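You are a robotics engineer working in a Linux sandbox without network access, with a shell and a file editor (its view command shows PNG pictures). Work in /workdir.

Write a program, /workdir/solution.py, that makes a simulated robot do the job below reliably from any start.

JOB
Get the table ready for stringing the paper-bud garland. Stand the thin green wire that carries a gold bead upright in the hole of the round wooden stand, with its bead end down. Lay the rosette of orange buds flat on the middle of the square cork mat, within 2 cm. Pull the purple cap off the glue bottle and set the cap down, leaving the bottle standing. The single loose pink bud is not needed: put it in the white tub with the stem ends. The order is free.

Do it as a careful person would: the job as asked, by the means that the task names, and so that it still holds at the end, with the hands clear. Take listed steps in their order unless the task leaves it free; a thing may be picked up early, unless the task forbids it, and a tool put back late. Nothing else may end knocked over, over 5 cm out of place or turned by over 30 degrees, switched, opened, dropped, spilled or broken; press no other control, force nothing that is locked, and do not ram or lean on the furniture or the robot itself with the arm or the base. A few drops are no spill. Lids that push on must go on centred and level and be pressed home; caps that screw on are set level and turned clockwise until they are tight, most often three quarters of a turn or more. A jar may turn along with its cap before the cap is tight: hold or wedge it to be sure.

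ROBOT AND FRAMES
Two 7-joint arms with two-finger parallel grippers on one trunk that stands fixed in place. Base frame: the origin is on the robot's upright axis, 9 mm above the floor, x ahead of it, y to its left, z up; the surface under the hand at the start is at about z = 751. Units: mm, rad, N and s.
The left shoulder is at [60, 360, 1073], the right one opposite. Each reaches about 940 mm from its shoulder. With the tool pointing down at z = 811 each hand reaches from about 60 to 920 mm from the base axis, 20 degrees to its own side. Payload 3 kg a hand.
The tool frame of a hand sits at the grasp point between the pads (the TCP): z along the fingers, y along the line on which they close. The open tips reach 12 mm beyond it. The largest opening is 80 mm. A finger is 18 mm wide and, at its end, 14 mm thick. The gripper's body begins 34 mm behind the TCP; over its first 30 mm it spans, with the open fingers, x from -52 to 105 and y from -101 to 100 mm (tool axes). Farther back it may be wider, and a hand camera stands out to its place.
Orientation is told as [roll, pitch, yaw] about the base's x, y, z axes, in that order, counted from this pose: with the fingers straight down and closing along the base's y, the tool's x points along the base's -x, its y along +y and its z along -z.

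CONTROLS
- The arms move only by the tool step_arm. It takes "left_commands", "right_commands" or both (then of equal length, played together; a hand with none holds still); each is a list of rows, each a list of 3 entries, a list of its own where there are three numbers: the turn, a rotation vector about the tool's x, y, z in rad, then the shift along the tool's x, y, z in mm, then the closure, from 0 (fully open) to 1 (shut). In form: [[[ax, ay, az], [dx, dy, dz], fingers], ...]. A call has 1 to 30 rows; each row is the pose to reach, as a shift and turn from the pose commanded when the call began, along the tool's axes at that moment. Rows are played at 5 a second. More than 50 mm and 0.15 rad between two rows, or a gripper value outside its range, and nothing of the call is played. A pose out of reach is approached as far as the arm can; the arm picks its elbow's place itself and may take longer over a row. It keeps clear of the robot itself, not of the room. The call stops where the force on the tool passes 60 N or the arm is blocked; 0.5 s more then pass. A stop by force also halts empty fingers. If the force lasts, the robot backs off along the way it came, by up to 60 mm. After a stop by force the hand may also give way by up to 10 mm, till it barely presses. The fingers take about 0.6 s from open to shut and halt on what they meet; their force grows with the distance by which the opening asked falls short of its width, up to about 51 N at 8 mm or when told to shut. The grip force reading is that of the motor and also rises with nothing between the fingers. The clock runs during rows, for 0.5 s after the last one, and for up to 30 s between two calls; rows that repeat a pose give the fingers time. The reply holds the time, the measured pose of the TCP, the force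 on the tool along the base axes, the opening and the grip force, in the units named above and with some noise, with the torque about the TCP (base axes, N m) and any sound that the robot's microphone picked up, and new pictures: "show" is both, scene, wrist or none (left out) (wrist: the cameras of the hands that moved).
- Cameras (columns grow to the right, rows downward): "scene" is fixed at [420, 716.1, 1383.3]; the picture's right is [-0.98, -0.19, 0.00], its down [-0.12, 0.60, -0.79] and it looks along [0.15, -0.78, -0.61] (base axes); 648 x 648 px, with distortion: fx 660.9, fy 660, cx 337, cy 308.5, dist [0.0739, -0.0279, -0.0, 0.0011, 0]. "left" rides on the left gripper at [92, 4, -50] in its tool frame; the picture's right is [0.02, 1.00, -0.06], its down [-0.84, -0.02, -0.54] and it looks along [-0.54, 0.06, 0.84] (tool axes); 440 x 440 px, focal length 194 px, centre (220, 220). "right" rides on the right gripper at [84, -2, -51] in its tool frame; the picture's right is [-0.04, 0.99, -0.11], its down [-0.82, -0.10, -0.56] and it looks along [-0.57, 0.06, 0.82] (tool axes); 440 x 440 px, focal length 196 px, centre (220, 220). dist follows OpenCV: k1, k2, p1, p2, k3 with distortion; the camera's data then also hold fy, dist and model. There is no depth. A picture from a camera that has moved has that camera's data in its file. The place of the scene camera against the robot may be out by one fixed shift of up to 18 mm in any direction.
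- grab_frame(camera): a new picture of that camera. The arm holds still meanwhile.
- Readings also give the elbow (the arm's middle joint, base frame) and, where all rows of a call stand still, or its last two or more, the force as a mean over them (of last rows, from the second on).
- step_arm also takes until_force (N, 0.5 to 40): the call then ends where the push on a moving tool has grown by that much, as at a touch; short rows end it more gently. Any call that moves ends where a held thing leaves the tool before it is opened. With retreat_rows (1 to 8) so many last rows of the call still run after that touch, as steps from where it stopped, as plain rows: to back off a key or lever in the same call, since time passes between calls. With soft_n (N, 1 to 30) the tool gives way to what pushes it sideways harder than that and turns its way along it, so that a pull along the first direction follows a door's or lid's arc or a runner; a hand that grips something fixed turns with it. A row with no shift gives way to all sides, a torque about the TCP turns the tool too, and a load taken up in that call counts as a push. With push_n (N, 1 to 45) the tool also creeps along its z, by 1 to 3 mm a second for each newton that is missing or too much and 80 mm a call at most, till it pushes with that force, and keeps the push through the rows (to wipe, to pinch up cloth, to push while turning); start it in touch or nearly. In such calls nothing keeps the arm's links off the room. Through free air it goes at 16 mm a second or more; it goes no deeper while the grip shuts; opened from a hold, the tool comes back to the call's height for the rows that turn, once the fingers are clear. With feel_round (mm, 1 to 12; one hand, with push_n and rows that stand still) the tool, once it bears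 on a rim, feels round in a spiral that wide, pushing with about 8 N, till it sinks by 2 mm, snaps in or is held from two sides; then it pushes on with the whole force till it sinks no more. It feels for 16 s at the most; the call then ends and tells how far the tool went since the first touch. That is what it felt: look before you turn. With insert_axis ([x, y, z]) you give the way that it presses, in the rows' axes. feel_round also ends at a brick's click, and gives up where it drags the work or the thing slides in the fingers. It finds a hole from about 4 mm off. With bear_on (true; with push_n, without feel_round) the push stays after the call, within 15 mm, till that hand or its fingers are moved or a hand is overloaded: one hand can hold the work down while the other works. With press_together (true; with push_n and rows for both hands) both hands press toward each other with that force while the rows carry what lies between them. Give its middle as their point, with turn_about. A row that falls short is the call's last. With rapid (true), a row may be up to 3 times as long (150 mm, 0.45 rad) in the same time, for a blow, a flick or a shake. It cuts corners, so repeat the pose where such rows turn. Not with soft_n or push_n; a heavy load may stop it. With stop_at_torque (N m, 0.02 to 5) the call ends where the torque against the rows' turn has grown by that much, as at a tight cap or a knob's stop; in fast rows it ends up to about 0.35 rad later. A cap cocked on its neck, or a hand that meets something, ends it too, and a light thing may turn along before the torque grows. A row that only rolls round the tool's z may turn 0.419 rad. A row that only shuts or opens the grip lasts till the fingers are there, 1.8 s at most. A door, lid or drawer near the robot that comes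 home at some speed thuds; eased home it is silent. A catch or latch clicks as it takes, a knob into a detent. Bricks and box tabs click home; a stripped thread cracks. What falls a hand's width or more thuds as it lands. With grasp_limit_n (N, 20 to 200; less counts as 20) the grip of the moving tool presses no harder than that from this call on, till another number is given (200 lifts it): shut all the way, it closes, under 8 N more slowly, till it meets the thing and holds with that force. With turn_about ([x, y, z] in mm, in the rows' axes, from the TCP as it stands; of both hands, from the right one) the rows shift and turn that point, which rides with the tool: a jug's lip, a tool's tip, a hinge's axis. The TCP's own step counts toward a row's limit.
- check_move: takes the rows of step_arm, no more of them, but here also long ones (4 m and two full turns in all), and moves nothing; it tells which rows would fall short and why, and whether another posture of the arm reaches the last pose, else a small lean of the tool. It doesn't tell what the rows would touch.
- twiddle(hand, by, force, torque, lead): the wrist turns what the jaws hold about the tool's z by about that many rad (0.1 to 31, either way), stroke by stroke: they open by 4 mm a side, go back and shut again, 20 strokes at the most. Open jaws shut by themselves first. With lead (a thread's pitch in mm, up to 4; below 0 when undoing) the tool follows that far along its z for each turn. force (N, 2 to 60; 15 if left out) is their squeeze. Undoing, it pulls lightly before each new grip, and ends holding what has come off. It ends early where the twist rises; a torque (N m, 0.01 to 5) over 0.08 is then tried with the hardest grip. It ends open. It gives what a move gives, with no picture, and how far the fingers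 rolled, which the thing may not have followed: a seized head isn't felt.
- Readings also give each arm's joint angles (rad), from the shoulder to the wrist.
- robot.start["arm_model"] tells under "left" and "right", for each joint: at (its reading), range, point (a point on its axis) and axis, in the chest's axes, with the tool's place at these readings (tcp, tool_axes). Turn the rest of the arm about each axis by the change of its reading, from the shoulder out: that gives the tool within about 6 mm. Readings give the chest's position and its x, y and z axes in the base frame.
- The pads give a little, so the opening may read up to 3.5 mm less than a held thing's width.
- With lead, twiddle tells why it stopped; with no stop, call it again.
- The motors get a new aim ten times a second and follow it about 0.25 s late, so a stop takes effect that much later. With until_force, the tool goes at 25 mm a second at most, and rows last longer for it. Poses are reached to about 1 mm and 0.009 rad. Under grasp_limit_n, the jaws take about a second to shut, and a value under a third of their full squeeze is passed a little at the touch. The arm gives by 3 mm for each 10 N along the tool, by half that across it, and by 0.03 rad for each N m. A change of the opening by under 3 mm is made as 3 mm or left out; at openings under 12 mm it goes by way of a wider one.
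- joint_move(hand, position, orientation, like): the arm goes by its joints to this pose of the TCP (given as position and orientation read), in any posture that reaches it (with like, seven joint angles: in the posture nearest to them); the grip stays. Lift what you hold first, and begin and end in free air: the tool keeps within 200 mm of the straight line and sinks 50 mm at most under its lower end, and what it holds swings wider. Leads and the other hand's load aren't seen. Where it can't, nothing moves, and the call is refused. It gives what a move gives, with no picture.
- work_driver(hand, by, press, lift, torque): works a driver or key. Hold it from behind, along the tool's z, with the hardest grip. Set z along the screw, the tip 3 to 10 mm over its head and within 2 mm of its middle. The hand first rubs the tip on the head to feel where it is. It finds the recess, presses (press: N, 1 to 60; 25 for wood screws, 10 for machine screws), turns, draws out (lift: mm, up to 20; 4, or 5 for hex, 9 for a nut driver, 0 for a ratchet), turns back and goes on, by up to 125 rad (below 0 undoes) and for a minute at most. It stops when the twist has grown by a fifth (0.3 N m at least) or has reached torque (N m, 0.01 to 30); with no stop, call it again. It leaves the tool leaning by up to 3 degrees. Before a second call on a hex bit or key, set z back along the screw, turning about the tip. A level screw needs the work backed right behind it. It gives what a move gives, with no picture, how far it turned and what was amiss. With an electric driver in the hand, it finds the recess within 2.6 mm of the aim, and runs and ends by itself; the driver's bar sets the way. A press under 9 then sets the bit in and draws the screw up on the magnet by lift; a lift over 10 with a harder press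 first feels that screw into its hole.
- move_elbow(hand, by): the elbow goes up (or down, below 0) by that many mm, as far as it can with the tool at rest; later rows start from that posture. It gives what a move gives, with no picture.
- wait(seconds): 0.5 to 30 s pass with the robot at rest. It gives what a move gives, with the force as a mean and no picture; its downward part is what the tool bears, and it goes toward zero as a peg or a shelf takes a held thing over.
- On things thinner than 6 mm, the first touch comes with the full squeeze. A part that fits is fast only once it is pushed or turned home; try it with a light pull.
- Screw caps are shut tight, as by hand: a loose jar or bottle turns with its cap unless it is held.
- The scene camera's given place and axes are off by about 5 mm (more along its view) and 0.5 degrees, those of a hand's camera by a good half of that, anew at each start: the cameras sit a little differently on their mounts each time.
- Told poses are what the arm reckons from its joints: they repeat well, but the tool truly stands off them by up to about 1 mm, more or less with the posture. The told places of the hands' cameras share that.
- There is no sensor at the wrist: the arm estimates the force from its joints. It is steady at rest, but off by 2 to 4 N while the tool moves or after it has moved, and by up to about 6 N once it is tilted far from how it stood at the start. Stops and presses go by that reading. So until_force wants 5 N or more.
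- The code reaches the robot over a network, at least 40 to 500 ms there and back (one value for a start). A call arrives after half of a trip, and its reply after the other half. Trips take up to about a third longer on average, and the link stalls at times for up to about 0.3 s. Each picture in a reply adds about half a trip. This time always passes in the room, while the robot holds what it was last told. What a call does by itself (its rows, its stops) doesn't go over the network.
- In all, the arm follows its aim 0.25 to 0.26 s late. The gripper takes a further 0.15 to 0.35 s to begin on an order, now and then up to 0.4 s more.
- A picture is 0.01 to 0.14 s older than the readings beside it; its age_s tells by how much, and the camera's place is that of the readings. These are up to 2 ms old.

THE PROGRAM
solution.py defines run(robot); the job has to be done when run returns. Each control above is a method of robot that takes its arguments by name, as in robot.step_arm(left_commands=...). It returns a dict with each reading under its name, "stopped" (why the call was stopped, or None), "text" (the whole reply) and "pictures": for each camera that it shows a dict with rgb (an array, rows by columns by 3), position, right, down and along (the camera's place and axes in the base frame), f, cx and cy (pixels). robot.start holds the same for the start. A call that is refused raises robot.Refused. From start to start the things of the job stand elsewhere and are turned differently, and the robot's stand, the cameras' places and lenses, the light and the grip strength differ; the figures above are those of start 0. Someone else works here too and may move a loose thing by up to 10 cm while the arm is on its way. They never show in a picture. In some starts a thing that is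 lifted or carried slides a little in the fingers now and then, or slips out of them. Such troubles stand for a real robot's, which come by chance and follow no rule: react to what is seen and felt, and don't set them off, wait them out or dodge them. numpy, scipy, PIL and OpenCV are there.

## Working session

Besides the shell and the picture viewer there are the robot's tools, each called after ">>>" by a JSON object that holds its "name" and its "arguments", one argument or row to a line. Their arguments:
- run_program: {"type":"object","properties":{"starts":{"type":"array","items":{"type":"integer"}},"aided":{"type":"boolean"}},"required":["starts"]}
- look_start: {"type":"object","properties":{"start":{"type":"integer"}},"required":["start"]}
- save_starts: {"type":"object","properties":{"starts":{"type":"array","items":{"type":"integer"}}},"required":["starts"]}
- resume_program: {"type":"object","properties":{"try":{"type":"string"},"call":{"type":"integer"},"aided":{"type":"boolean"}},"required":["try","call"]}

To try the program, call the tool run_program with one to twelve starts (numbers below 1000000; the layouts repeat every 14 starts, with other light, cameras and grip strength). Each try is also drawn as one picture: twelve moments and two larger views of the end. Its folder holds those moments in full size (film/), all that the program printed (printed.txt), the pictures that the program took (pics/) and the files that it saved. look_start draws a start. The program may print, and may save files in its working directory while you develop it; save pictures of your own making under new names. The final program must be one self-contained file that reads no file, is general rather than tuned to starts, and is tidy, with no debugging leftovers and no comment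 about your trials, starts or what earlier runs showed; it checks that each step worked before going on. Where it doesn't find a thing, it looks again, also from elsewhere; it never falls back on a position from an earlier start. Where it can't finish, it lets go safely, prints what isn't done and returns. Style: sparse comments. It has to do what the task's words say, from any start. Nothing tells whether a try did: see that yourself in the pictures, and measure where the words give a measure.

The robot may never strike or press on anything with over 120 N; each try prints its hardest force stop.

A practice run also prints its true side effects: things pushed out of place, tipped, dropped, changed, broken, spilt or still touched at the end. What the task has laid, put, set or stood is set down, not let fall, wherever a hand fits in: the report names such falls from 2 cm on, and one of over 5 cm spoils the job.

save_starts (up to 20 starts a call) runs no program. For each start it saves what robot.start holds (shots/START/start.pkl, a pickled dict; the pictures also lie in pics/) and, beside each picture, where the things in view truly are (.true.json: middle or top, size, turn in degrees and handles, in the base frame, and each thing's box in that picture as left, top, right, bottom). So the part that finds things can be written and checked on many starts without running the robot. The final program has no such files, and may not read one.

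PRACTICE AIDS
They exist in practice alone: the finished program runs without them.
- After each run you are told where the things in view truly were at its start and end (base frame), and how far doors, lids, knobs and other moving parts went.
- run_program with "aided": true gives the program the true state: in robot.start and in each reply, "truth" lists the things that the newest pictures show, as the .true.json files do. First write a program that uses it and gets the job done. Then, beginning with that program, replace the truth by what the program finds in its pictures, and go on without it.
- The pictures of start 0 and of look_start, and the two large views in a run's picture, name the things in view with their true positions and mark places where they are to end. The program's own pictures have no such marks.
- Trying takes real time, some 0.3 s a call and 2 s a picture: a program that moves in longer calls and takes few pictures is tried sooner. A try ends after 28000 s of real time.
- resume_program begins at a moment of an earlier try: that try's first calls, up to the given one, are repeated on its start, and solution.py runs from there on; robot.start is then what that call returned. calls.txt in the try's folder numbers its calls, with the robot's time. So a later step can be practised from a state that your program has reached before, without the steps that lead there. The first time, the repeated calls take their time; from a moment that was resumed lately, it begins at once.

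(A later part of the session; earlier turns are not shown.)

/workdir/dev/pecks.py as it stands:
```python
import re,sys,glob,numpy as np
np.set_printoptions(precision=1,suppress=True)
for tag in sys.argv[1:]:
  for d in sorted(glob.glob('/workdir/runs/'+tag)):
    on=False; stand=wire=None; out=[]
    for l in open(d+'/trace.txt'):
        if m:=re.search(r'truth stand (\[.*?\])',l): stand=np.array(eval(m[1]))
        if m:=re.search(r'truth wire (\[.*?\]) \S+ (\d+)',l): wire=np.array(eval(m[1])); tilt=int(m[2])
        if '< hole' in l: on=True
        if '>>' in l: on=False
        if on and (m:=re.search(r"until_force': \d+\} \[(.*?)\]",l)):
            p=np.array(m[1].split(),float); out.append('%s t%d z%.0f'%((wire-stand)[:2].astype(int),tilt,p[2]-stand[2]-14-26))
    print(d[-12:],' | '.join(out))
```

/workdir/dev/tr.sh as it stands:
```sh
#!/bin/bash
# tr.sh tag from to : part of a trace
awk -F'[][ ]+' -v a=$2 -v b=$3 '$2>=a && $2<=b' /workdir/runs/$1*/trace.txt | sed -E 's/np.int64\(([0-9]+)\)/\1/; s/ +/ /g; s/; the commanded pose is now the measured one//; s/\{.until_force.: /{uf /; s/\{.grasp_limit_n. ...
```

>>> {"name": "run_program", "arguments": {
  "starts": [129,131,137,138,139,140,141,142,143,144,145,146],
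  "aided": true
}}

```text
start 129: the program ran to its end; ended at 313 s after 179 calls; force stops 0; side effects: none; picture: runs/052_start129/film.png
truly, at the start (base frame, mm): garland wire middle [456.0, 92.0, 769.0], turned -104.0 degrees; wire stand middle [825.0, -27.0, 779.0], turned 11.0 degrees; bud rosette middle [592.0, -114.0, 769.0], turned 45.0 degrees; cork mat top [670.0, 22.0, 771.0], turned -95.0 degrees; glue bottle middle [672.0, -166.0, 827.0], turned -162.0 degrees; dyed paper bud middle [496.0, 396.0, 767.0], turned 109.0 degrees; white tub middle [699.0, 212.0, 781.0], turned -82.0 degrees; glue cap middle [672.0, -166.0, 880.0], turned -162.0 degrees; awl middle [660.0, -308.0, 772.0], turned -85.0 degrees; cork mat middle [670.0, 22.0, 768.0], turned -92.0 degrees; medium-stemmed paper bud middle [725.0, 369.0, 772.0], turned 65.0 degrees; long-stemmed paper bud middle [746.0, 355.0, 772.0], turned -9.0 degrees; medium-stemmed paper bud middle [749.0, 362.0, 772.0], turned -29.0 degrees; medium-stemmed paper bud middle [736.0, 416.0, 772.0], turned -65.0 degrees; short-stemmed paper bud middle [771.0, 319.0, 773.0], turned -103.0 degrees; medium-stemmed paper bud middle [730.0, 443.0, 772.0], turned -35.0 degrees
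truly, at the end (base frame, mm): garland wire middle [825.0, -27.0, 839.0], turned 31.0 degrees; wire stand middle [825.0, -27.0, 779.0], turned 11.0 degrees; bud rosette middle [668.0, 22.0, 775.0], turned 44.0 degrees; cork mat top [670.0, 22.0, 771.0], turned -95.0 degrees; glue bottle middle [672.0, -166.0, 827.0], turned -163.0 degrees; dyed paper bud middle [692.0, 222.0, 768.0], turned 127.0 degrees; white tub middle [699.0, 212.0, 781.0], turned -82.0 degrees; steel dish middle [615.0, 568.0, 777.0], turned -85.0 degrees
truly, parts that move: desk fan vanes turns from 0 (shut) to 180 (open) degrees: 0 at the start, 0 to 0 on the way, 0 at the end; desk fan speed dial turns from 0 (shut) to 120 (open) degrees: 0 at the start, 0 to 0 on the way, 0 at the end
[179] The table is ready.

start 131: the program ran to its end; ended at 365 s after 226 calls; force stops 0; side effects: none; picture: runs/052_start131/film.png
truly, at the start (base frame, mm): garland wire middle [402.0, 131.0, 772.0], turned -84.0 degrees; wire stand middle [585.0, -78.0, 782.0], turned -19.0 degrees; bud rosette middle [356.0, 35.0, 772.0], turned 160.0 degrees; cork mat top [617.0, 85.0, 774.0], turned -73.0 degrees; glue bottle middle [493.0, -19.0, 830.0], turned -78.0 degrees; dyed paper bud middle [522.0, 290.0, 770.0], turned -30.0 degrees; white tub middle [649.0, 270.0, 784.0], turned -87.0 degrees; glue cap middle [493.0, -19.0, 884.0], turned -78.0 degrees; awl middle [550.0, -246.0, 775.0], turned -88.0 degrees; bud rosette middle [798.0, -141.0, 776.0], turned -67.0 degrees; bud rosette middle [791.0, -75.0, 776.0], turned -84.0 degrees; desk fan vanes middle [948.0, -179.0, 959.0], turned to 0.0 degrees (shut 0.0, open 180.0); steel tray middle [824.0, -105.0,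 775.0], turned -84.0 degrees; bud rosette middle [850.0, -70.0, 776.0], turned -50.0 degrees; cork mat middle [617.0, 85.0, 771.0], turned -70.0 degrees; desk fan speed dial middle [940.0, -174.0, 815.0], turned to 0.0 degrees (shut 0.0, open 120.0)
truly, at the end (base frame, mm): garland wire middle [586.0, -76.0, 842.0], turned 167.0 degrees; wire stand middle [585.0, -77.0, 782.0], turned -19.0 degrees; bud rosette middle [617.0, 87.0, 778.0], turned 153.0 degrees; cork mat top [617.0, 85.0, 774.0], turned -73.0 degrees; glue bottle middle [494.0, -19.0, 830.0], turned -78.0 degrees; dyed paper bud middle [656.0, 274.0, 772.0], turned 32.0 degrees; white tub middle [649.0, 269.0, 784.0], turned -87.0 degrees; medium-stemmed paper bud middle [665.0, 511.0, 776.0], turned -15.0 degrees; glue cap middle [460.0, -221.0, 780.0], turned -83.0 degrees; medium-stemmed paper bud middle [681.0, 489.0, 776.0], turned -44.0 degrees; medium-stemmed paper bud middle [683.0, 508.0, 775.0], turned -32.0 degrees; medium-stemmed paper bud middle [690.0, 512.0, 775.0], turned -36.0 degrees; long-stemmed paper bud middle [697.0, 544.0, 780.0], turned 34.0 degrees; medium-stemmed paper bud middle [686.0, 441.0, 775.0], turned 85.0 degrees; medium-stemmed paper bud middle [697.0, 530.0, 776.0], turned 10.0 degrees; long-stemmed paper bud middle [688.0, 494.0, 775.0], turned 159.0 degrees
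truly, parts that move: desk fan vanes turns from 0 (shut) to 180 (open) degrees: 0 at the start, 0 to 0 on the way, 0 at the end; desk fan speed dial turns from 0 (shut) to 120 (open) degrees: 0 at the start, 0 to 0 on the way, 0 at the end; thread drawer slides from 0 (shut) to 300 (open) mm: 36.1 at the start, 36.1 to 36.1 on the way, 36.1 at the end
[62] Could not lay the rosette on the mat: the jaws closed too far.
[226] The table is ready.

start 137: the program ran to its end; ended at 319 s after 179 calls; force stops 0; side effects: none; picture: runs/052_start137/film.png
truly, at the start (base frame, mm): garland wire middle [387.0, 82.0, 764.0], turned -100.0 degrees; wire stand middle [843.0, -60.0, 774.0], turned -76.0 degrees; bud rosette middle [397.0, -120.0, 764.0], turned 109.0 degrees; cork mat top [594.0, 10.0, 766.0], turned -88.0 degrees; glue bottle middle [600.0, -110.0, 822.0], turned -12.0 degrees; dyed paper bud middle [541.0, 341.0, 763.0], turned 50.0 degrees; white tub middle [626.0, 215.0, 776.0], turned -88.0 degrees; glue cap middle [600.0, -110.0, 876.0], turned -12.0 degrees; awl middle [554.0, -329.0, 768.0], turned -90.0 degrees; desk fan vanes middle [905.0, -287.0, 951.0], turned to 0.0 degrees (shut 0.0, open 180.0); medium-stemmed paper bud middle [684.0, 339.0, 768.0], turned 59.0 degrees; long-stemmed paper bud middle [703.0, 322.0, 768.0], turned -15.0 degrees; medium-stemmed paper bud middle [707.0, 329.0, 768.0], turned -35.0 degrees; short-stemmed paper bud middle [725.0, 284.0, 768.0], turned -109.0 degrees; bud rosette middle [760.0, -232.0, 768.0], turned -73.0 degrees; bud rosette middle [760.0, -166.0, 768.0], turned -90.0 degrees
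truly, at the end (base frame, mm): garland wire middle [843.0, -60.0, 835.0], turned 38.0 degrees; wire stand middle [843.0, -60.0, 774.0], turned -76.0 degrees; bud rosette middle [594.0, 9.0, 770.0], turned 140.0 degrees; cork mat top [594.0, 10.0, 766.0], turned -88.0 degrees; glue bottle middle [600.0, -111.0, 822.0], turned -12.0 degrees; dyed paper bud middle [636.0, 222.0, 764.0], turned 34.0 degrees; white tub middle [626.0, 215.0, 776.0], turned -88.0 degrees; steel dish middle [594.0, 547.0, 774.0], turned -90.0 degrees; awl middle [554.0, -329.0, 768.0], turned -90.0 degrees; medium-stemmed paper bud middle [696.0, 411.0, 768.0], turned -41.0 degrees
truly, parts that move: desk fan vanes turns from 0 (shut) to 180 (open) degrees: 0 at the start, 0 to 0 on the way, 0 at the end; desk fan speed dial turns from 0 (shut) to 120 (open) degrees: 0 at the start, 0 to 0 on the way, 0 at the end
[179] The table is ready.

start 138: the program ran to its end; ended at 370 s after 220 calls; force stops 0; side effects: none; picture: runs/052_start138/film.png
truly, at the start (base frame, mm): garland wire middle [464.0, 136.0, 765.0], turned -89.0 degrees; wire stand middle [851.0, 52.0, 775.0], turned -100.0 degrees; bud rosette middle [443.0, 11.0, 765.0], turned 97.0 degrees; cork mat top [658.0, 70.0, 767.0], turned -76.0 degrees; glue bottle middle [752.0, -287.0, 823.0], turned 159.0 degrees; dyed paper bud middle [394.0, 450.0, 763.0], turned 47.0 degrees; white tub middle [673.0, 289.0, 777.0], turned -93.0 degrees; glue cap middle [752.0, -287.0, 877.0], turned 159.0 degrees; printed card disc middle [732.0, 190.0, 761.0], turned -45.0 degrees; white card disc middle [747.0, 211.0, 761.0], turned -84.0 degrees; medium-stemmed paper bud middle [712.0, 421.0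, 768.0], turned 66.0 degrees; short-stemmed paper bud middle [759.0, 371.0, 769.0], turned -102.0 degrees; long-stemmed paper bud middle [733.0, 407.0, 768.0], turned -8.0 degrees; printed card disc middle [749.0, 180.0, 762.0], turned -137.0 degrees; awl middle [661.0, -258.0, 768.0], turned -84.0 degrees; medium-stemmed paper bud middle [735.0, 414.0, 768.0], turned -28.0 degrees
truly, at the end (base frame, mm): garland wire middle [852.0, 52.0, 835.0], turned 56.0 degrees; wire stand middle [851.0, 52.0, 775.0], turned -99.0 degrees; bud rosette middle [656.0, 71.0, 771.0], turned 122.0 degrees; cork mat top [658.0, 70.0, 767.0], turned -76.0 degrees; glue bottle middle [750.0, -286.0, 823.0], turned 159.0 degrees; dyed paper bud middle [678.0, 299.0, 765.0], turned 58.0 degrees; white tub middle [673.0, 289.0, 777.0], turned -93.0 degrees; steel dish middle [598.0, 617.0, 775.0], turned -84.0 degrees; medium-stemmed paper bud middle [715.0, 494.0, 769.0], turned -34.0 degrees
truly, parts that move: desk fan vanes turns from 0 (shut) to 180 (open) degrees: 0 at the start, 0 to 0 on the way, 0 at the end; paper drawer slides from 0 (shut) to 300 (open) mm: 0 at the start, 0 to 0 on the way, 0 at the end; desk fan speed dial turns from 0 (shut) to 120 (open) degrees: 0 at the start, 0 to 0 on the way, 0 at the end
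[220] The table is ready.

start 139: the program ran to its end; ended at 404 s after 231 calls; force stops 0; side effects: none; picture: runs/052_start139/film.png
truly, at the start (base frame, mm): garland wire middle [302.0, -11.0, 772.0], turned -79.0 degrees; wire stand middle [516.0, -205.0, 782.0], turned 60.0 degrees; bud rosette middle [345.0, -230.0, 772.0], turned 97.0 degrees; cork mat top [506.0, -81.0, 774.0], turned -92.0 degrees; glue bottle middle [807.0, -136.0, 830.0], turned -83.0 degrees; dyed paper bud middle [507.0, 204.0, 770.0], turned -50.0 degrees; white tub middle [541.0, 100.0, 784.0], turned -69.0 degrees; short-stemmed paper bud middle [633.0, 187.0, 776.0], turned -109.0 degrees; long-stemmed paper bud middle [611.0, 225.0, 775.0], turned -15.0 degrees; short-stemmed paper bud middle [654.0, 191.0, 775.0], turned -21.0 degrees; medium-stemmed paper bud middle [592.0, 242.0, 775.0], turned 59.0 degrees; medium-stemmed paper bud middle [615.0, 232.0, 775.0], turned -35.0 degrees; short-stemmed paper bud middle [654.0, 182.0, 776.0], turned 151.0 degrees; short-stemmed paper bud middle [675.0, 184.0, 777.0], turned -9.0 degrees; short-stemmed paper bud middle [674.0, 200.0, 776.0], turned -87.0 degrees; medium-stemmed paper bud middle [632.0, 276.0, 775.0], turned 72.0 degrees
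truly, at the end (base frame, mm): garland wire middle [517.0, -205.0, 842.0], turned 68.0 degrees; wire stand middle [517.0, -205.0, 782.0], turned 60.0 degrees; bud rosette middle [505.0, -81.0, 778.0], turned 104.0 degrees; cork mat top [505.0, -80.0, 774.0], turned -92.0 degrees; glue bottle middle [798.0, -131.0, 830.0], turned -80.0 degrees; dyed paper bud middle [545.0, 90.0, 771.0], turned -69.0 degrees; white tub middle [542.0, 99.0, 784.0], turned -69.0 degrees; steel dish middle [504.0, 451.0, 782.0], turned -91.0 degrees; awl middle [470.0, -387.0, 775.0], turned -38.0 degrees; disc punch middle [666.0, 523.0, 788.0], turned -91.0 degrees; medium-stemmed paper bud middle [604.0, 314.0, 775.0], turned -41.0 degrees; long-stemmed paper bud middle [614.0, 340.0, 776.0], turned -163.0 degrees; long-stemmed paper bud middle [613.0, 335.0, 776.0], turned -176.0 degrees; long-stemmed paper bud middle [635.0, 347.0, 775.0], turned -111.0 degrees; medium-stemmed paper bud middle [629.0, 324.0, 782.0], turned -121.0 degrees; long-stemmed paper bud middle [635.0, 340.0, 779.0], turned -132.0 degrees
truly, parts that move: desk fan vanes turns from 0 (shut) to 180 (open) degrees: 0 at the start, 0 to 0 on the way, 0 at the end; punch button slides from 0 (shut) to 8 (open) mm: -0 at the start, -0 to -0 on the way, -0 at the end; desk fan speed dial turns from 0 (shut) to 120 (open) degrees: 0 at the start, 0 to 0 on the way, 0 at the end
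[231] The table is ready.

start 140: the program ran to its end; ended at 499 s after 268 calls; force stops 0; side effects: none; picture: runs/052_start140/film.png
truly, at the start (base frame, mm): garland wire middle [477.0, 67.0, 755.0], turned -72.0 degrees; wire stand middle [920.0, -63.0, 765.0], turned 115.0 degrees; bud rosette middle [568.0, -71.0, 755.0], turned -78.0 degrees; cork mat top [670.0, -25.0, 757.0], turned -91.0 degrees; glue bottle middle [809.0, -97.0, 813.0], turned 62.0 degrees; dyed paper bud middle [493.0, 314.0, 754.0], turned -68.0 degrees; white tub middle [713.0, 153.0, 767.0], turned -98.0 degrees; glue cap middle [809.0, -97.0, 867.0], turned 62.0 degrees; cork mat middle [670.0, -25.0, 754.0], turned -88.0 degrees; awl middle [618.0, -356.0, 758.0], turned -92.0 degrees; medium-stemmed paper bud middle [769.0, 307.0, 759.0], turned 57.0 degrees; long-stemmed paper bud middle [788.0, 290.0, 758.0], turned -17.0 degrees; medium-stemmed paper bud middle [792.0, 296.0, 759.0], turned -37.0 degrees; medium-stemmed paper bud middle [787.0, 351.0, 759.0], turned -72.0 degrees; steel dish middle [686.0, 518.0, 764.0], turned -92.0 degrees; medium-stemmed paper bud middle [784.0, 379.0, 759.0], turned -43.0 degrees
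truly, at the end (base frame, mm): garland wire middle [912.0, -92.0, 826.0], turned 116.0 degrees; wire stand middle [913.0, -92.0, 765.0], turned 112.0 degrees; bud rosette middle [671.0, -25.0, 761.0], turned -92.0 degrees; cork mat top [670.0, -25.0, 757.0], turned -91.0 degrees; glue bottle middle [810.0, -95.0, 813.0], turned 62.0 degrees; dyed paper bud middle [718.0, 145.0, 755.0], turned -65.0 degrees; white tub middle [712.0, 153.0, 767.0], turned -98.0 degrees; awl middle [618.0, -356.0, 758.0], turned -92.0 degrees; glue cap middle [520.0, -241.0, 763.0], turned 62.0 degrees; steel dish middle [686.0, 518.0, 764.0], turned -92.0 degrees
truly, parts that move: desk fan vanes turns from 0 (shut) to 180 (open) degrees: 0 at the start, 0 to 0 on the way, 0 at the end; desk fan speed dial turns from 0 (shut) to 120 (open) degrees: 0 at the start, 0 to 0 on the way, 0 at the end
[268] The table is ready.

start 141: the program ran to its end; ended at 380 s after 220 calls; force stops 0; side effects: none; picture: runs/052_start141/film.png
truly, at the start (base frame, mm): garland wire middle [426.0, 105.0, 768.0], turned -102.0 degrees; wire stand middle [857.0, 16.0, 778.0], turned -86.0 degrees; bud rosette middle [391.0, -43.0, 768.0], turned 36.0 degrees; cork mat top [612.0, 15.0, 770.0], turned -79.0 degrees; glue bottle middle [749.0, -305.0, 826.0], turned 161.0 degrees; dyed paper bud middle [427.0, 307.0, 767.0], turned -49.0 degrees; white tub middle [639.0, 212.0, 780.0], turned -80.0 degrees; glue cap middle [749.0, -305.0, 880.0], turned 161.0 degrees; awl middle [588.0, -311.0, 772.0], turned -89.0 degrees; bud rosette middle [792.0, -208.0, 772.0], turned -72.0 degrees; desk fan vanes middle [938.0, -259.0, 955.0], turned to 0.0 degrees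 (shut 0.0, open 180.0); bud rosette middle [790.0, -142.0, 772.0], turned -89.0 degrees; steel tray middle [820.0, -175.0, 771.0], turned -89.0 degrees; bud rosette middle [849.0, -142.0, 772.0], turned -55.0 degrees; medium-stemmed paper bud middle [699.0, 360.0, 772.0], turned 61.0 degrees; long-stemmed paper bud middle [719.0, 344.0, 772.0], turned -13.0 degrees
truly, at the end (base frame, mm): garland wire middle [857.0, 16.0, 839.0], turned 56.0 degrees; wire stand middle [857.0, 16.0, 778.0], turned -86.0 degrees; bud rosette middle [612.0, 14.0, 774.0], turned 41.0 degrees; cork mat top [613.0, 15.0, 770.0], turned -79.0 degrees; glue bottle middle [748.0, -305.0, 826.0], turned 161.0 degrees; dyed paper bud middle [642.0, 202.0, 768.0], turned -79.0 degrees; white tub middle [639.0, 213.0, 780.0], turned -80.0 degrees; steel dish middle [604.0, 566.0, 779.0], turned -89.0 degrees; awl middle [588.0, -311.0, 772.0], turned -89.0 degrees; medium-stemmed paper bud middle [709.0, 433.0, 772.0], turned -39.0 degrees
truly, parts that move: desk fan vanes turns from 0 (shut) to 180 (open) degrees: 0 at the start, 0 to 0 on the way, 0 at the end; thread drawer slides from 0 (shut) to 300 (open) mm: 0 at the start, 0 to 0 on the way, 0 at the end; desk fan speed dial turns from 0 (shut) to 120 (open) degrees: 0 at the start, 0 to 0 on the way, 0 at the end
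[220] The table is ready.

start 142: the program ran to its end; ended at 460 s after 272 calls; force stops 0; side effects: none; picture: runs/052_start142/film.png
truly, at the start (base frame, mm): garland wire middle [465.0, 61.0, 771.0], turned -105.0 degrees; wire stand middle [912.0, -39.0, 780.0], turned 3.0 degrees; bud rosette middle [372.0, -15.0, 771.0], turned 68.0 degrees; cork mat top [672.0, -60.0, 772.0], turned -114.0 degrees; glue bottle middle [717.0, -254.0, 828.0], turned -129.0 degrees; dyed paper bud middle [598.0, 368.0, 769.0], turned 126.0 degrees; white tub middle [729.0, 119.0, 782.0], turned -86.0 degrees; glue cap middle [717.0, -254.0, 882.0], turned -129.0 degrees; medium-stemmed paper bud middle [766.0, 272.0, 774.0], turned 55.0 degrees; awl middle [639.0, -397.0, 774.0], turned -148.0 degrees; long-stemmed paper bud middle [785.0, 254.0, 774.0], turned -19.0 degrees; medium-stemmed paper bud middle [789.0, 260.0, 774.0], turned -39.0 degrees; cork mat middle [672.0, -60.0, 769.0], turned -111.0 degrees; medium-stemmed paper bud middle [785.0, 315.0, 774.0], turned -74.0 degrees; short-stemmed paper bud middle [804.0, 214.0, 775.0], turned -113.0 degrees; medium-stemmed paper bud middle [783.0, 343.0, 774.0], turned -45.0 degrees
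truly, at the end (base frame, mm): garland wire middle [908.0, -58.0, 841.0], turned 124.0 degrees; wire stand middle [908.0, -59.0, 780.0], turned 7.0 degrees; bud rosette middle [672.0, -59.0, 777.0], turned 39.0 degrees; cork mat top [672.0, -60.0, 772.0], turned -114.0 degrees; glue bottle middle [717.0, -256.0, 828.0], turned -134.0 degrees; dyed paper bud middle [722.0, 130.0, 770.0], turned 124.0 degrees; white tub middle [729.0, 119.0, 782.0], turned -86.0 degrees; glue cap middle [540.0, -262.0, 778.0], turned -135.0 degrees; awl middle [640.0, -398.0, 774.0], turned -149.0 degrees; steel dish middle [691.0, 485.0, 779.0], turned -94.0 degrees
truly, parts that move: desk fan vanes turns from 0 (shut) to 180 (open) degrees: 0 at the start, 0 to 0 on the way, 0 at the end; thread drawer slides from 0 (shut) to 300 (open) mm: 0 at the start, 0 to 0 on the way, 0 at the end; paper drawer slides from 0 (shut) to 300 (open) mm: 57.4 at the start, 57.4 to 57.4 on the way, 57.4 at the end; desk fan speed dial turns from 0 (shut) to 120 (open) degrees: 0 at the start, 0 to 0 on the way, 0 at the end
[272] The table is ready.

start 143: the program ran to its end; ended at 298 s after 175 calls; force stops 0; side effects: none; picture: runs/052_start143/film.png
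truly, at the start (base frame, mm): garland wire middle [456.0, 92.0, 769.0], turned -104.0 degrees; wire stand middle [825.0, -27.0, 779.0], turned 11.0 degrees; bud rosette middle [592.0, -114.0, 769.0], turned 45.0 degrees; cork mat top [670.0, 22.0, 771.0], turned -95.0 degrees; glue bottle middle [672.0, -166.0, 827.0], turned -162.0 degrees; dyed paper bud middle [496.0, 396.0, 767.0], turned 109.0 degrees; white tub middle [699.0, 212.0, 781.0], turned -82.0 degrees; glue cap middle [672.0, -166.0, 880.0], turned -162.0 degrees; awl middle [660.0, -308.0, 772.0], turned -85.0 degrees; medium-stemmed paper bud middle [725.0, 369.0, 772.0], turned 65.0 degrees; cork mat middle [670.0, 22.0, 768.0], turned -92.0 degrees; long-stemmed paper bud middle [746.0, 355.0, 772.0], turned -9.0 degrees; medium-stemmed paper bud middle [749.0, 362.0, 772.0], turned -29.0 degrees; medium-stemmed paper bud middle [736.0, 416.0, 772.0], turned -65.0 degrees; short-stemmed paper bud middle [771.0, 319.0, 773.0], turned -103.0 degrees; bud rosette middle [857.0, -191.0, 773.0], turned -68.0 degrees
truly, at the end (base frame, mm): garland wire middle [825.0, -26.0, 839.0], turned 34.0 degrees; wire stand middle [825.0, -27.0, 779.0], turned 11.0 degrees; bud rosette middle [671.0, 23.0, 775.0], turned 60.0 degrees; cork mat top [670.0, 22.0, 771.0], turned -95.0 degrees; glue bottle middle [673.0, -167.0, 827.0], turned -162.0 degrees; dyed paper bud middle [692.0, 224.0, 768.0], turned 126.0 degrees; white tub middle [699.0, 212.0, 781.0], turned -82.0 degrees; steel dish middle [615.0, 568.0, 777.0], turned -85.0 degrees
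truly, parts that move: desk fan vanes turns from 0 (shut) to 180 (open) degrees: 0 at the start, 0 to 0 on the way, 0 at the end; desk fan speed dial turns from 0 (shut) to 120 (open) degrees: 0 at the start, 0 to 0 on the way, 0 at the end
[175] The table is ready.

start 144: the program ran to its end; ended at 399 s after 233 calls; force stops 0; side effects: none; picture: runs/052_start144/film.png
truly, at the start (base frame, mm): garland wire middle [486.0, 52.0, 770.0], turned -86.0 degrees; wire stand middle [915.0, 20.0, 780.0], turned -117.0 degrees; bud rosette middle [449.0, -54.0, 770.0], turned 6.0 degrees; cork mat top [690.0, -24.0, 772.0], turned -98.0 degrees; glue bottle middle [643.0, -230.0, 828.0], turned 83.0 degrees; dyed paper bud middle [601.0, 242.0, 769.0], turned -126.0 degrees; white tub middle [713.0, 152.0, 782.0], turned -90.0 degrees; glue cap middle [643.0, -230.0, 882.0], turned 83.0 degrees; stem end middle [729.0, 154.0, 768.0], turned -7.0 degrees; awl middle [661.0, -370.0, 774.0], turned -88.0 degrees; white card disc middle [740.0, 59.0, 767.0], turned -71.0 degrees; white card disc middle [782.0, 90.0, 767.0], turned -88.0 degrees; cork mat middle [690.0, -24.0, 769.0], turned -95.0 degrees; white card disc middle [809.0, 61.0, 767.0], turned -43.0 degrees; printed card disc middle [814.0, 62.0, 767.0], turned -43.0 degrees; printed card disc middle [834.0, 106.0, 767.0], turned -88.0 degrees
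truly, at the end (base frame, mm): garland wire middle [895.0, 38.0, 841.0], turned 65.0 degrees; wire stand middle [895.0, 37.0, 780.0], turned -109.0 degrees; bud rosette middle [691.0, -21.0, 776.0], turned 8.0 degrees; cork mat top [690.0, -24.0, 772.0], turned -98.0 degrees; glue bottle middle [644.0, -230.0, 828.0], turned 83.0 degrees; dyed paper bud middle [720.0, 142.0, 771.0], turned -60.0 degrees; white tub middle [713.0, 152.0, 782.0], turned -90.0 degrees; steel dish middle [663.0, 506.0, 780.0], turned -88.0 degrees; awl middle [661.0, -370.0, 774.0], turned -88.0 degrees
truly, parts that move: desk fan vanes turns from 0 (shut) to 180 (open) degrees: 0 at the start, 0 to 0 on the way, 0 at the end; punch button slides from 0 (shut) to 8 (open) mm: -0 at the start, -0 to -0 on the way, -0 at the end; desk fan speed dial turns from 0 (shut) to 120 (open) degrees: 0 at the start, 0 to 0 on the way, 0 at the end
[13] Could not put the pink bud in the tub: no hand can bring the bud to its place.
[233] The table is ready.

start 145: the program ran to its end; ended at 336 s after 183 calls; force stops 0; side effects: none; picture: runs/052_start145/film.png
truly, at the start (base frame, mm): garland wire middle [403.0, 131.0, 772.0], turned -84.0 degrees; wire stand middle [585.0, -78.0, 782.0], turned -19.0 degrees; bud rosette middle [356.0, 35.0, 772.0], turned 160.0 degrees; cork mat top [617.0, 85.0, 774.0], turned -73.0 degrees; glue bottle middle [493.0, -19.0, 830.0], turned -78.0 degrees; dyed paper bud middle [522.0, 290.0, 770.0], turned -30.0 degrees; white tub middle [649.0, 270.0, 784.0], turned -87.0 degrees; glue cap middle [493.0, -19.0, 884.0], turned -78.0 degrees; awl middle [550.0, -246.0, 775.0], turned -88.0 degrees; cork mat middle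 [617.0, 85.0, 771.0], turned -70.0 degrees; bud rosette middle [791.0, -75.0, 776.0], turned -84.0 degrees; bud rosette middle [798.0, -141.0, 776.0], turned -67.0 degrees; medium-stemmed paper bud middle [686.0, 441.0, 775.0], turned 85.0 degrees; steel tray middle [824.0, -105.0, 775.0], turned -84.0 degrees; long-stemmed paper bud middle [711.0, 435.0, 775.0], turned 11.0 degrees; desk fan vanes middle [948.0, -179.0, 959.0], turned to 0.0 degrees (shut 0.0, open 180.0)
truly, at the end (base frame, mm): garland wire middle [586.0, -77.0, 842.0], turned 169.0 degrees; wire stand middle [586.0, -77.0, 782.0], turned -19.0 degrees; bud rosette middle [617.0, 85.0, 778.0], turned 171.0 degrees; cork mat top [617.0, 85.0, 774.0], turned -73.0 degrees; glue bottle middle [493.0, -19.0, 830.0], turned -78.0 degrees; dyed paper bud middle [659.0, 276.0, 772.0], turned 32.0 degrees; white tub middle [649.0, 269.0, 784.0], turned -87.0 degrees; glue cap middle [460.0, -221.0, 780.0], turned -80.0 degrees; medium-stemmed paper bud middle [681.0, 489.0, 776.0], turned -44.0 degrees; medium-stemmed paper bud middle [683.0, 508.0, 775.0], turned -32.0 degrees; medium-stemmed paper bud middle [690.0, 512.0, 775.0], turned -36.0 degrees; medium-stemmed paper bud middle [686.0, 441.0, 775.0], turned 85.0 degrees; long-stemmed paper bud middle [688.0, 494.0, 775.0], turned 159.0 degrees; medium-stemmed paper bud middle [706.0, 522.0, 778.0], turned -40.0 degrees; long-stemmed paper bud middle [706.0, 524.0, 775.0], turned 19.0 degrees; long-stemmed paper bud middle [695.0, 515.0, 775.0], turned 152.0 degrees
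truly, parts that move: desk fan vanes turns from 0 (shut) to 180 (open) degrees: 0 at the start, 0 to 0 on the way, 0 at the end; thread drawer slides from 0 (shut) to 300 (open) mm: 36.1 at the start, 36.1 to 36.1 on the way, 36.1 at the end
[183] The table is ready.

start 146: the program ran to its end; ended at 420 s after 224 calls; force stops 0; side effects: none; picture: runs/052_start146/film.png
truly, at the start (base frame, mm): garland wire middle [397.0, 49.0, 759.0], turned -74.0 degrees; wire stand middle [686.0, -168.0, 769.0], turned -90.0 degrees; bud rosette middle [448.0, -36.0, 759.0], turned -100.0 degrees; cork mat top [620.0, -48.0, 761.0], turned -107.0 degrees; glue bottle middle [704.0, -327.0, 817.0], turned -87.0 degrees; dyed paper bud middle [526.0, 229.0, 757.0], turned -129.0 degrees; white tub middle [651.0, 140.0, 771.0], turned -83.0 degrees; glue cap middle [704.0, -327.0, 870.0], turned -87.0 degrees; awl middle [644.0, -368.0, 762.0], turned -92.0 degrees; printed card disc middle [730.0, 103.0, 755.0], turned -76.0 degrees; white card disc middle [702.0, 46.0, 755.0], turned -123.0 degrees; short-stemmed paper bud middle [731.0, 247.0, 763.0], turned -107.0 degrees; medium-stemmed paper bud middle [687.0, 300.0, 762.0], turned 61.0 degrees; long-stemmed paper bud middle [707.0, 284.0, 762.0], turned -13.0 degrees; white card disc middle [709.0, 32.0, 755.0], turned -116.0 degrees; printed card disc middle [758.0, 103.0, 755.0], turned -88.0 degrees
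truly, at the end (base frame, mm): garland wire middle [686.0, -168.0, 829.0], turned -6.0 degrees; wire stand middle [686.0, -168.0, 769.0], turned -90.0 degrees; bud rosette middle [620.0, -47.0, 765.0], turned -120.0 degrees; cork mat top [620.0, -48.0, 761.0], turned -107.0 degrees; glue bottle middle [704.0, -329.0, 817.0], turned -88.0 degrees; dyed paper bud middle [640.0, 132.0, 758.0], turned -144.0 degrees; white tub middle [650.0, 140.0, 771.0], turned -83.0 degrees; steel dish middle [589.0, 504.0, 769.0], turned -88.0 degrees; glue cap middle [460.0, -221.0, 767.0], turned -87.0 degrees; awl middle [643.0, -368.0, 762.0], turned -91.0 degrees; punch button middle [734.0, 584.0, 799.0], slid to -0.0 (shut 0.0, open 8.0)
truly, parts that move: desk fan vanes turns from 0 (shut) to 180 (open) degrees: 0 at the start, 0 to 0 on the way, 0 at the end; punch button slides from 0 (shut) to 8 (open) mm: -0 at the start, -0 to -0 on the way, -0 at the end; desk fan speed dial turns from 0 (shut) to 120 (open) degrees: 0 at the start, 0 to 0 on the way, 0 at the end
[224] The table is ready.
```

```bash
cd /workdir && python dev/pecks.py '052*'; dev/tr.sh 052_start144 12 24 190; echo; grep -n -E ">>|locate bottle|truth bottle" runs/052_start139/trace.txt | sed -E 's/ +/ /g' | tail -32 | cut -c1-130; cat dev/gmap.py
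```

```text
052_start129 [1 1] t1 z-13
052_start131 [2 0] t0 z2 | [2 0] t0 z2 | [2 3] t0 z2 | [1 2] t1 z-13
052_start137 [2 0] t1 z-13
052_start138 [0 0] t0 z-13
052_start139 [1 0] t1 z-13
052_start140 [6 4] t5 z-13
052_start141 [ 0 -1] t1 z-12
052_start142 [3 2] t2 z-13
052_start143 [0 0] t1 z-14
052_start144 [0 2] t0 z-13
052_start145 [0 1] t0 z-13
052_start146 [0 0] t0 z-13
13 l 13 [ 389.2 499.9 1075.2] gap 80.0 0.0 F [ 1.3 -0.3 0.2] 
13 r 13 [ 389. -499.3 1076.3] gap 80.0 0.1 F [ 0.7 -0.2 -0.8] 
13 < locate mat ([691.5, -23.7], 85.2, 0, 1.0) (0.8s)
13 < locate tub ([881.3, -226.9], 2.8, 0, 0.68) (2.0s)
13 < locate stand ([916.0, 20.0], 0.0, 0, 0.72) (1.8s)
13 < locate bottle ([645.1, -229.0], 0.0, 0, 0.76) (0.4s)
13 < locate rosette ([449.1, -55.0], 7.3, 0, 1.0) (1.3s)
13 < locate bud ([607.1, 250.6], -123.2, 0, 1.0) (0.1s)
13 < locate wire ([528.2, 55.8], 4.0, 0, 1.0) (0.6s)
13 >> transfer bud tub
13 < taking_plan left ('left', 10.4, 6, [0.2, 0.2, -0.0, 2.2, 0.0, 0.7, 1.2]) (0.2s)
13 < grasp_plan left bud ('left', 10.4, 6, [0.2, 0.2, -0.0, 2.2, 0.0, 0.7, 1.2]) (0.2s)
13 < laying_plan left tub bud None (0.0s)
13 < taking_plan right None (0.0s)
13 < grasp_plan right bud None (0.0s)
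13 < laying_plan right tub bud None (0.0s)
13 < taking_plan left ('left', 10.4, 6, [0.2, 0.2, -0.0, 2.2, 0.0, 0.7, 1.2]) (0.1s)
13 < grasp_plan left bud bottle ('left', 10.4, 6, [0.2, 0.2, -0.0, 2.2, 0.0, 0.7, 1.2]) (0.1s)
13 < laying_plan left tub bud bottle None (0.0s)
13 < taking_plan right None (0.0s)
13 < grasp_plan right bud bottle None (0.0s)
13 < laying_plan right tub bud bottle None (0.0s)
13 PRINT Could not put the pink bud in the tub: no hand can bring the bud to its place.
13 >> recover
14 wait {'seconds': 1} 
14 >> survey
15 l 9 [ 520.6 189.4 1036.7] gap 80.0 0.1 F [ 0.9 0.4 -0.1] 
15 r 9 [ 520.2 -189.8 1037.4] gap 80.0 0.0 F [-1. 0.7 0. ] 
18 l 6 [ 720.6 170.7 1116. ] gap 80.0 0.1 F [-1.8 -0.3 0. ] 
18 r 6 [ 720.3 -170.2 1117.3] gap 80.0 0.2 F [ 0.5 -0.3 -1.4] 
21 l 12 [ 388.1 498.6 1086.1] gap 80.0 0.1 F [ 0.1 -1.1 1.2] 
21 r 12 [ 389.8 -500. 1086.7] gap 80.0 0.1 F [-1.4 0. -1.8] 
21 < locate mat ([691.3, -23.9], 85.3, 0, 1.0) (0.2s)
21 < locate tub ([712.9, 153.6], 93.9, 0, 0.75) (0.6s)
21 < locate stand ([916.9, 20.5], 0.0, 0, 0.81) (0.3s)
21 < locate bottle ([645.0, -229.5], 0.0, 0, 0.84) (0.1s)
21 < locate rosette ([449.0, -54.6], 7.3, 0, 1.0) (0.3s)
21 < locate bud ([607.3, 250.8], -122.0, 0, 1.0) (0.0s)
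21 < locate wire ([528.4, 55.5], 5.0, 0, 1.0) (0.2s)
21 >> transfer bud tub
21 < taking_plan left ('left', 11.0, 0, [0.2, 0.2, -0.0, 2.2, 0.0, 0.7, -1.9]) (0.1s)
21 < grasp_plan left bud ('left', 11.0, 0, [0.2, 0.2, -0.0, 2.2, 0.0, 0.7, -1.9]) (0.1s)
21 < laying_plan left tub bud ('left', 12.0, 10, [0.3, 0.7, 0.0, 1.7, -0.0, 0.8, 0.9]) (0.1s)
21 < taking_plan right None (0.0s)
21 < grasp_plan right bud None (0.0s)
21 < laying_plan right tub bud None (0.0s)
21 < taking_plan left ('left', 11.0, 0, [0.2, 0.2, -0.0, 2.2, 0.0, 0.7, -1.9]) (0.1s)
21 < grasp_plan left bud ('left', 11.0, 0, [0.2, 0.2, -0.0, 2.2, 0.0, 0.7, -1.9]) (0.1s)
22 l 2 [ 388.6 498.4 1086.2] gap 29.6 0.0 F [ 0.1 -1.3 0.9] 
23 l 0 JM 0.00 [527.8 340.4 979.2] gap 29.6 0.2 
24 l 0 JM 0.03 [607.3 250.1 917. ] gap 29.6 0.0 

154:[ 75 139] >> survey
173:[ 87 157] < locate bottle ([806.8, -135.0], 0.0, 0, 0.86) (0.2s)
177:[ 87 157] >> uncap
180:[ 87 159] >> carry_bottle
188:[ 93 171] < locate bottle ([808.7, -135.1], 0.0, 0, 0.84) (0.0s)
191:[ 95 174] < locate bottle ([808.5, -135.2], 0.0, 0, 0.79) (0.1s)
195:[ 98 180] truth bottle [807.0, -136.0, 837.0] -83.0 0 inhand [ 1.4 -0.7 40.3]
198:[ 99 186] truth bottle [659.0, -120.0, 838.0] -83.0 0 inhand [ 1.1 -0.1 40.9]
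201:[100 188] truth bottle [659.0, -121.0, 838.0] -83.0 0 inhand [ 1.1 -1. 40.3]
204:[101 192] truth bottle [659.0, -120.0, 830.0] -83.0 0 inhand [ 1.7 -0.3 40.5]
208:[102 194] truth bottle [658.0, -121.0, 830.0] -83.0 0 
212:[104 196] < locate bottle ([659.1, -119.2], 0.0, 0, 0.87) (0.0s)
223:[113 209] < locate bottle ([658.3, -121.2], 0.0, 0, 0.87) (0.1s)
226:[115 212] < locate bottle ([658.8, -121.1], 0.0, 0, 0.71) (0.0s)
229:[117 217] >> pull_cap left right
246:[127 261] truth bottle [659.0, -122.0, 830.0] -83.0 0 
273:[143 304] >> survey
292:[155 322] < locate bottle ([658.8, -120.3], 0.0, 0, 0.85) (0.2s)
297:[155 323] >> stand_wire
364:[189 391] >> survey
384:[202 409] < locate bottle ([658.5, -120.3], 0.0, 0, 0.86) (0.2s)
389:[202 410] >> return_bottle
391:[202 410] >> carry_bottle
399:[208 421] < locate bottle ([659.9, -120.9], 0.0, 0, 0.81) (0.0s)
402:[210 423] < locate bottle ([660.1, -120.8], 0.0, 0, 0.79) (0.0s)
405:[212 428] truth bottle [659.0, -121.0, 830.0] -83.0 1 
407:[213 430] truth bottle [660.0, -121.0, 830.0] -81.0 0 inhand [ 0.1 -0.3 48.1]
409:[214 436] truth bottle [799.0, -131.0, 830.0] -80.0 0 inhand [10.4 -0.7 48.3]
413:[217 442] truth bottle [798.0, -131.0, 830.0] -80.0 0 inhand [11.3 -0.6 48.2]
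418:[220 447] < locate bottle ([800.0, -130.6], 0.0, 0, 0.81) (0.0s)
419:[220 447] >> survey
437:[231 466] < locate bottle ([798.7, -129.9], 0.0, 0, 0.79) (0.2s)
import sys; sys.path.insert(0,'/workdir/dev')
from offline import *
ims=[]
for tag,call in zip(sys.argv[1::2],sys.argv[2::2]):
    j=job_at(tag,int(call)); g=j.scene.ground; R=Run(tag)
    h=cv2.applyColorMap((g.heights*9).astype(np.uint8),cv2.COLORMAP_JET)[...,::-1].copy()
    for t in j.things.values(): cv2.polylines(h,[footprint(t,1)],True,(255,255,255))
    import zlib; n0=max(n for n in pickle.load(open(R.dir+'/ground.pkl','rb')) if n<=int(call))
    v=R.view(max(n for n in R.files if n<=n0)); top=v.read(v.rgb,at(GRID.xy,j.table))
    ims+=[cv2.resize(np.ascontiguousarray(i[70:350,50:260].transpose(1,0,2)[::-1,::-1]).astype(np.uint8),None,fx=2,fy=2,interpolation=0) for i in (h,top)]
sheet(ims,2)
```

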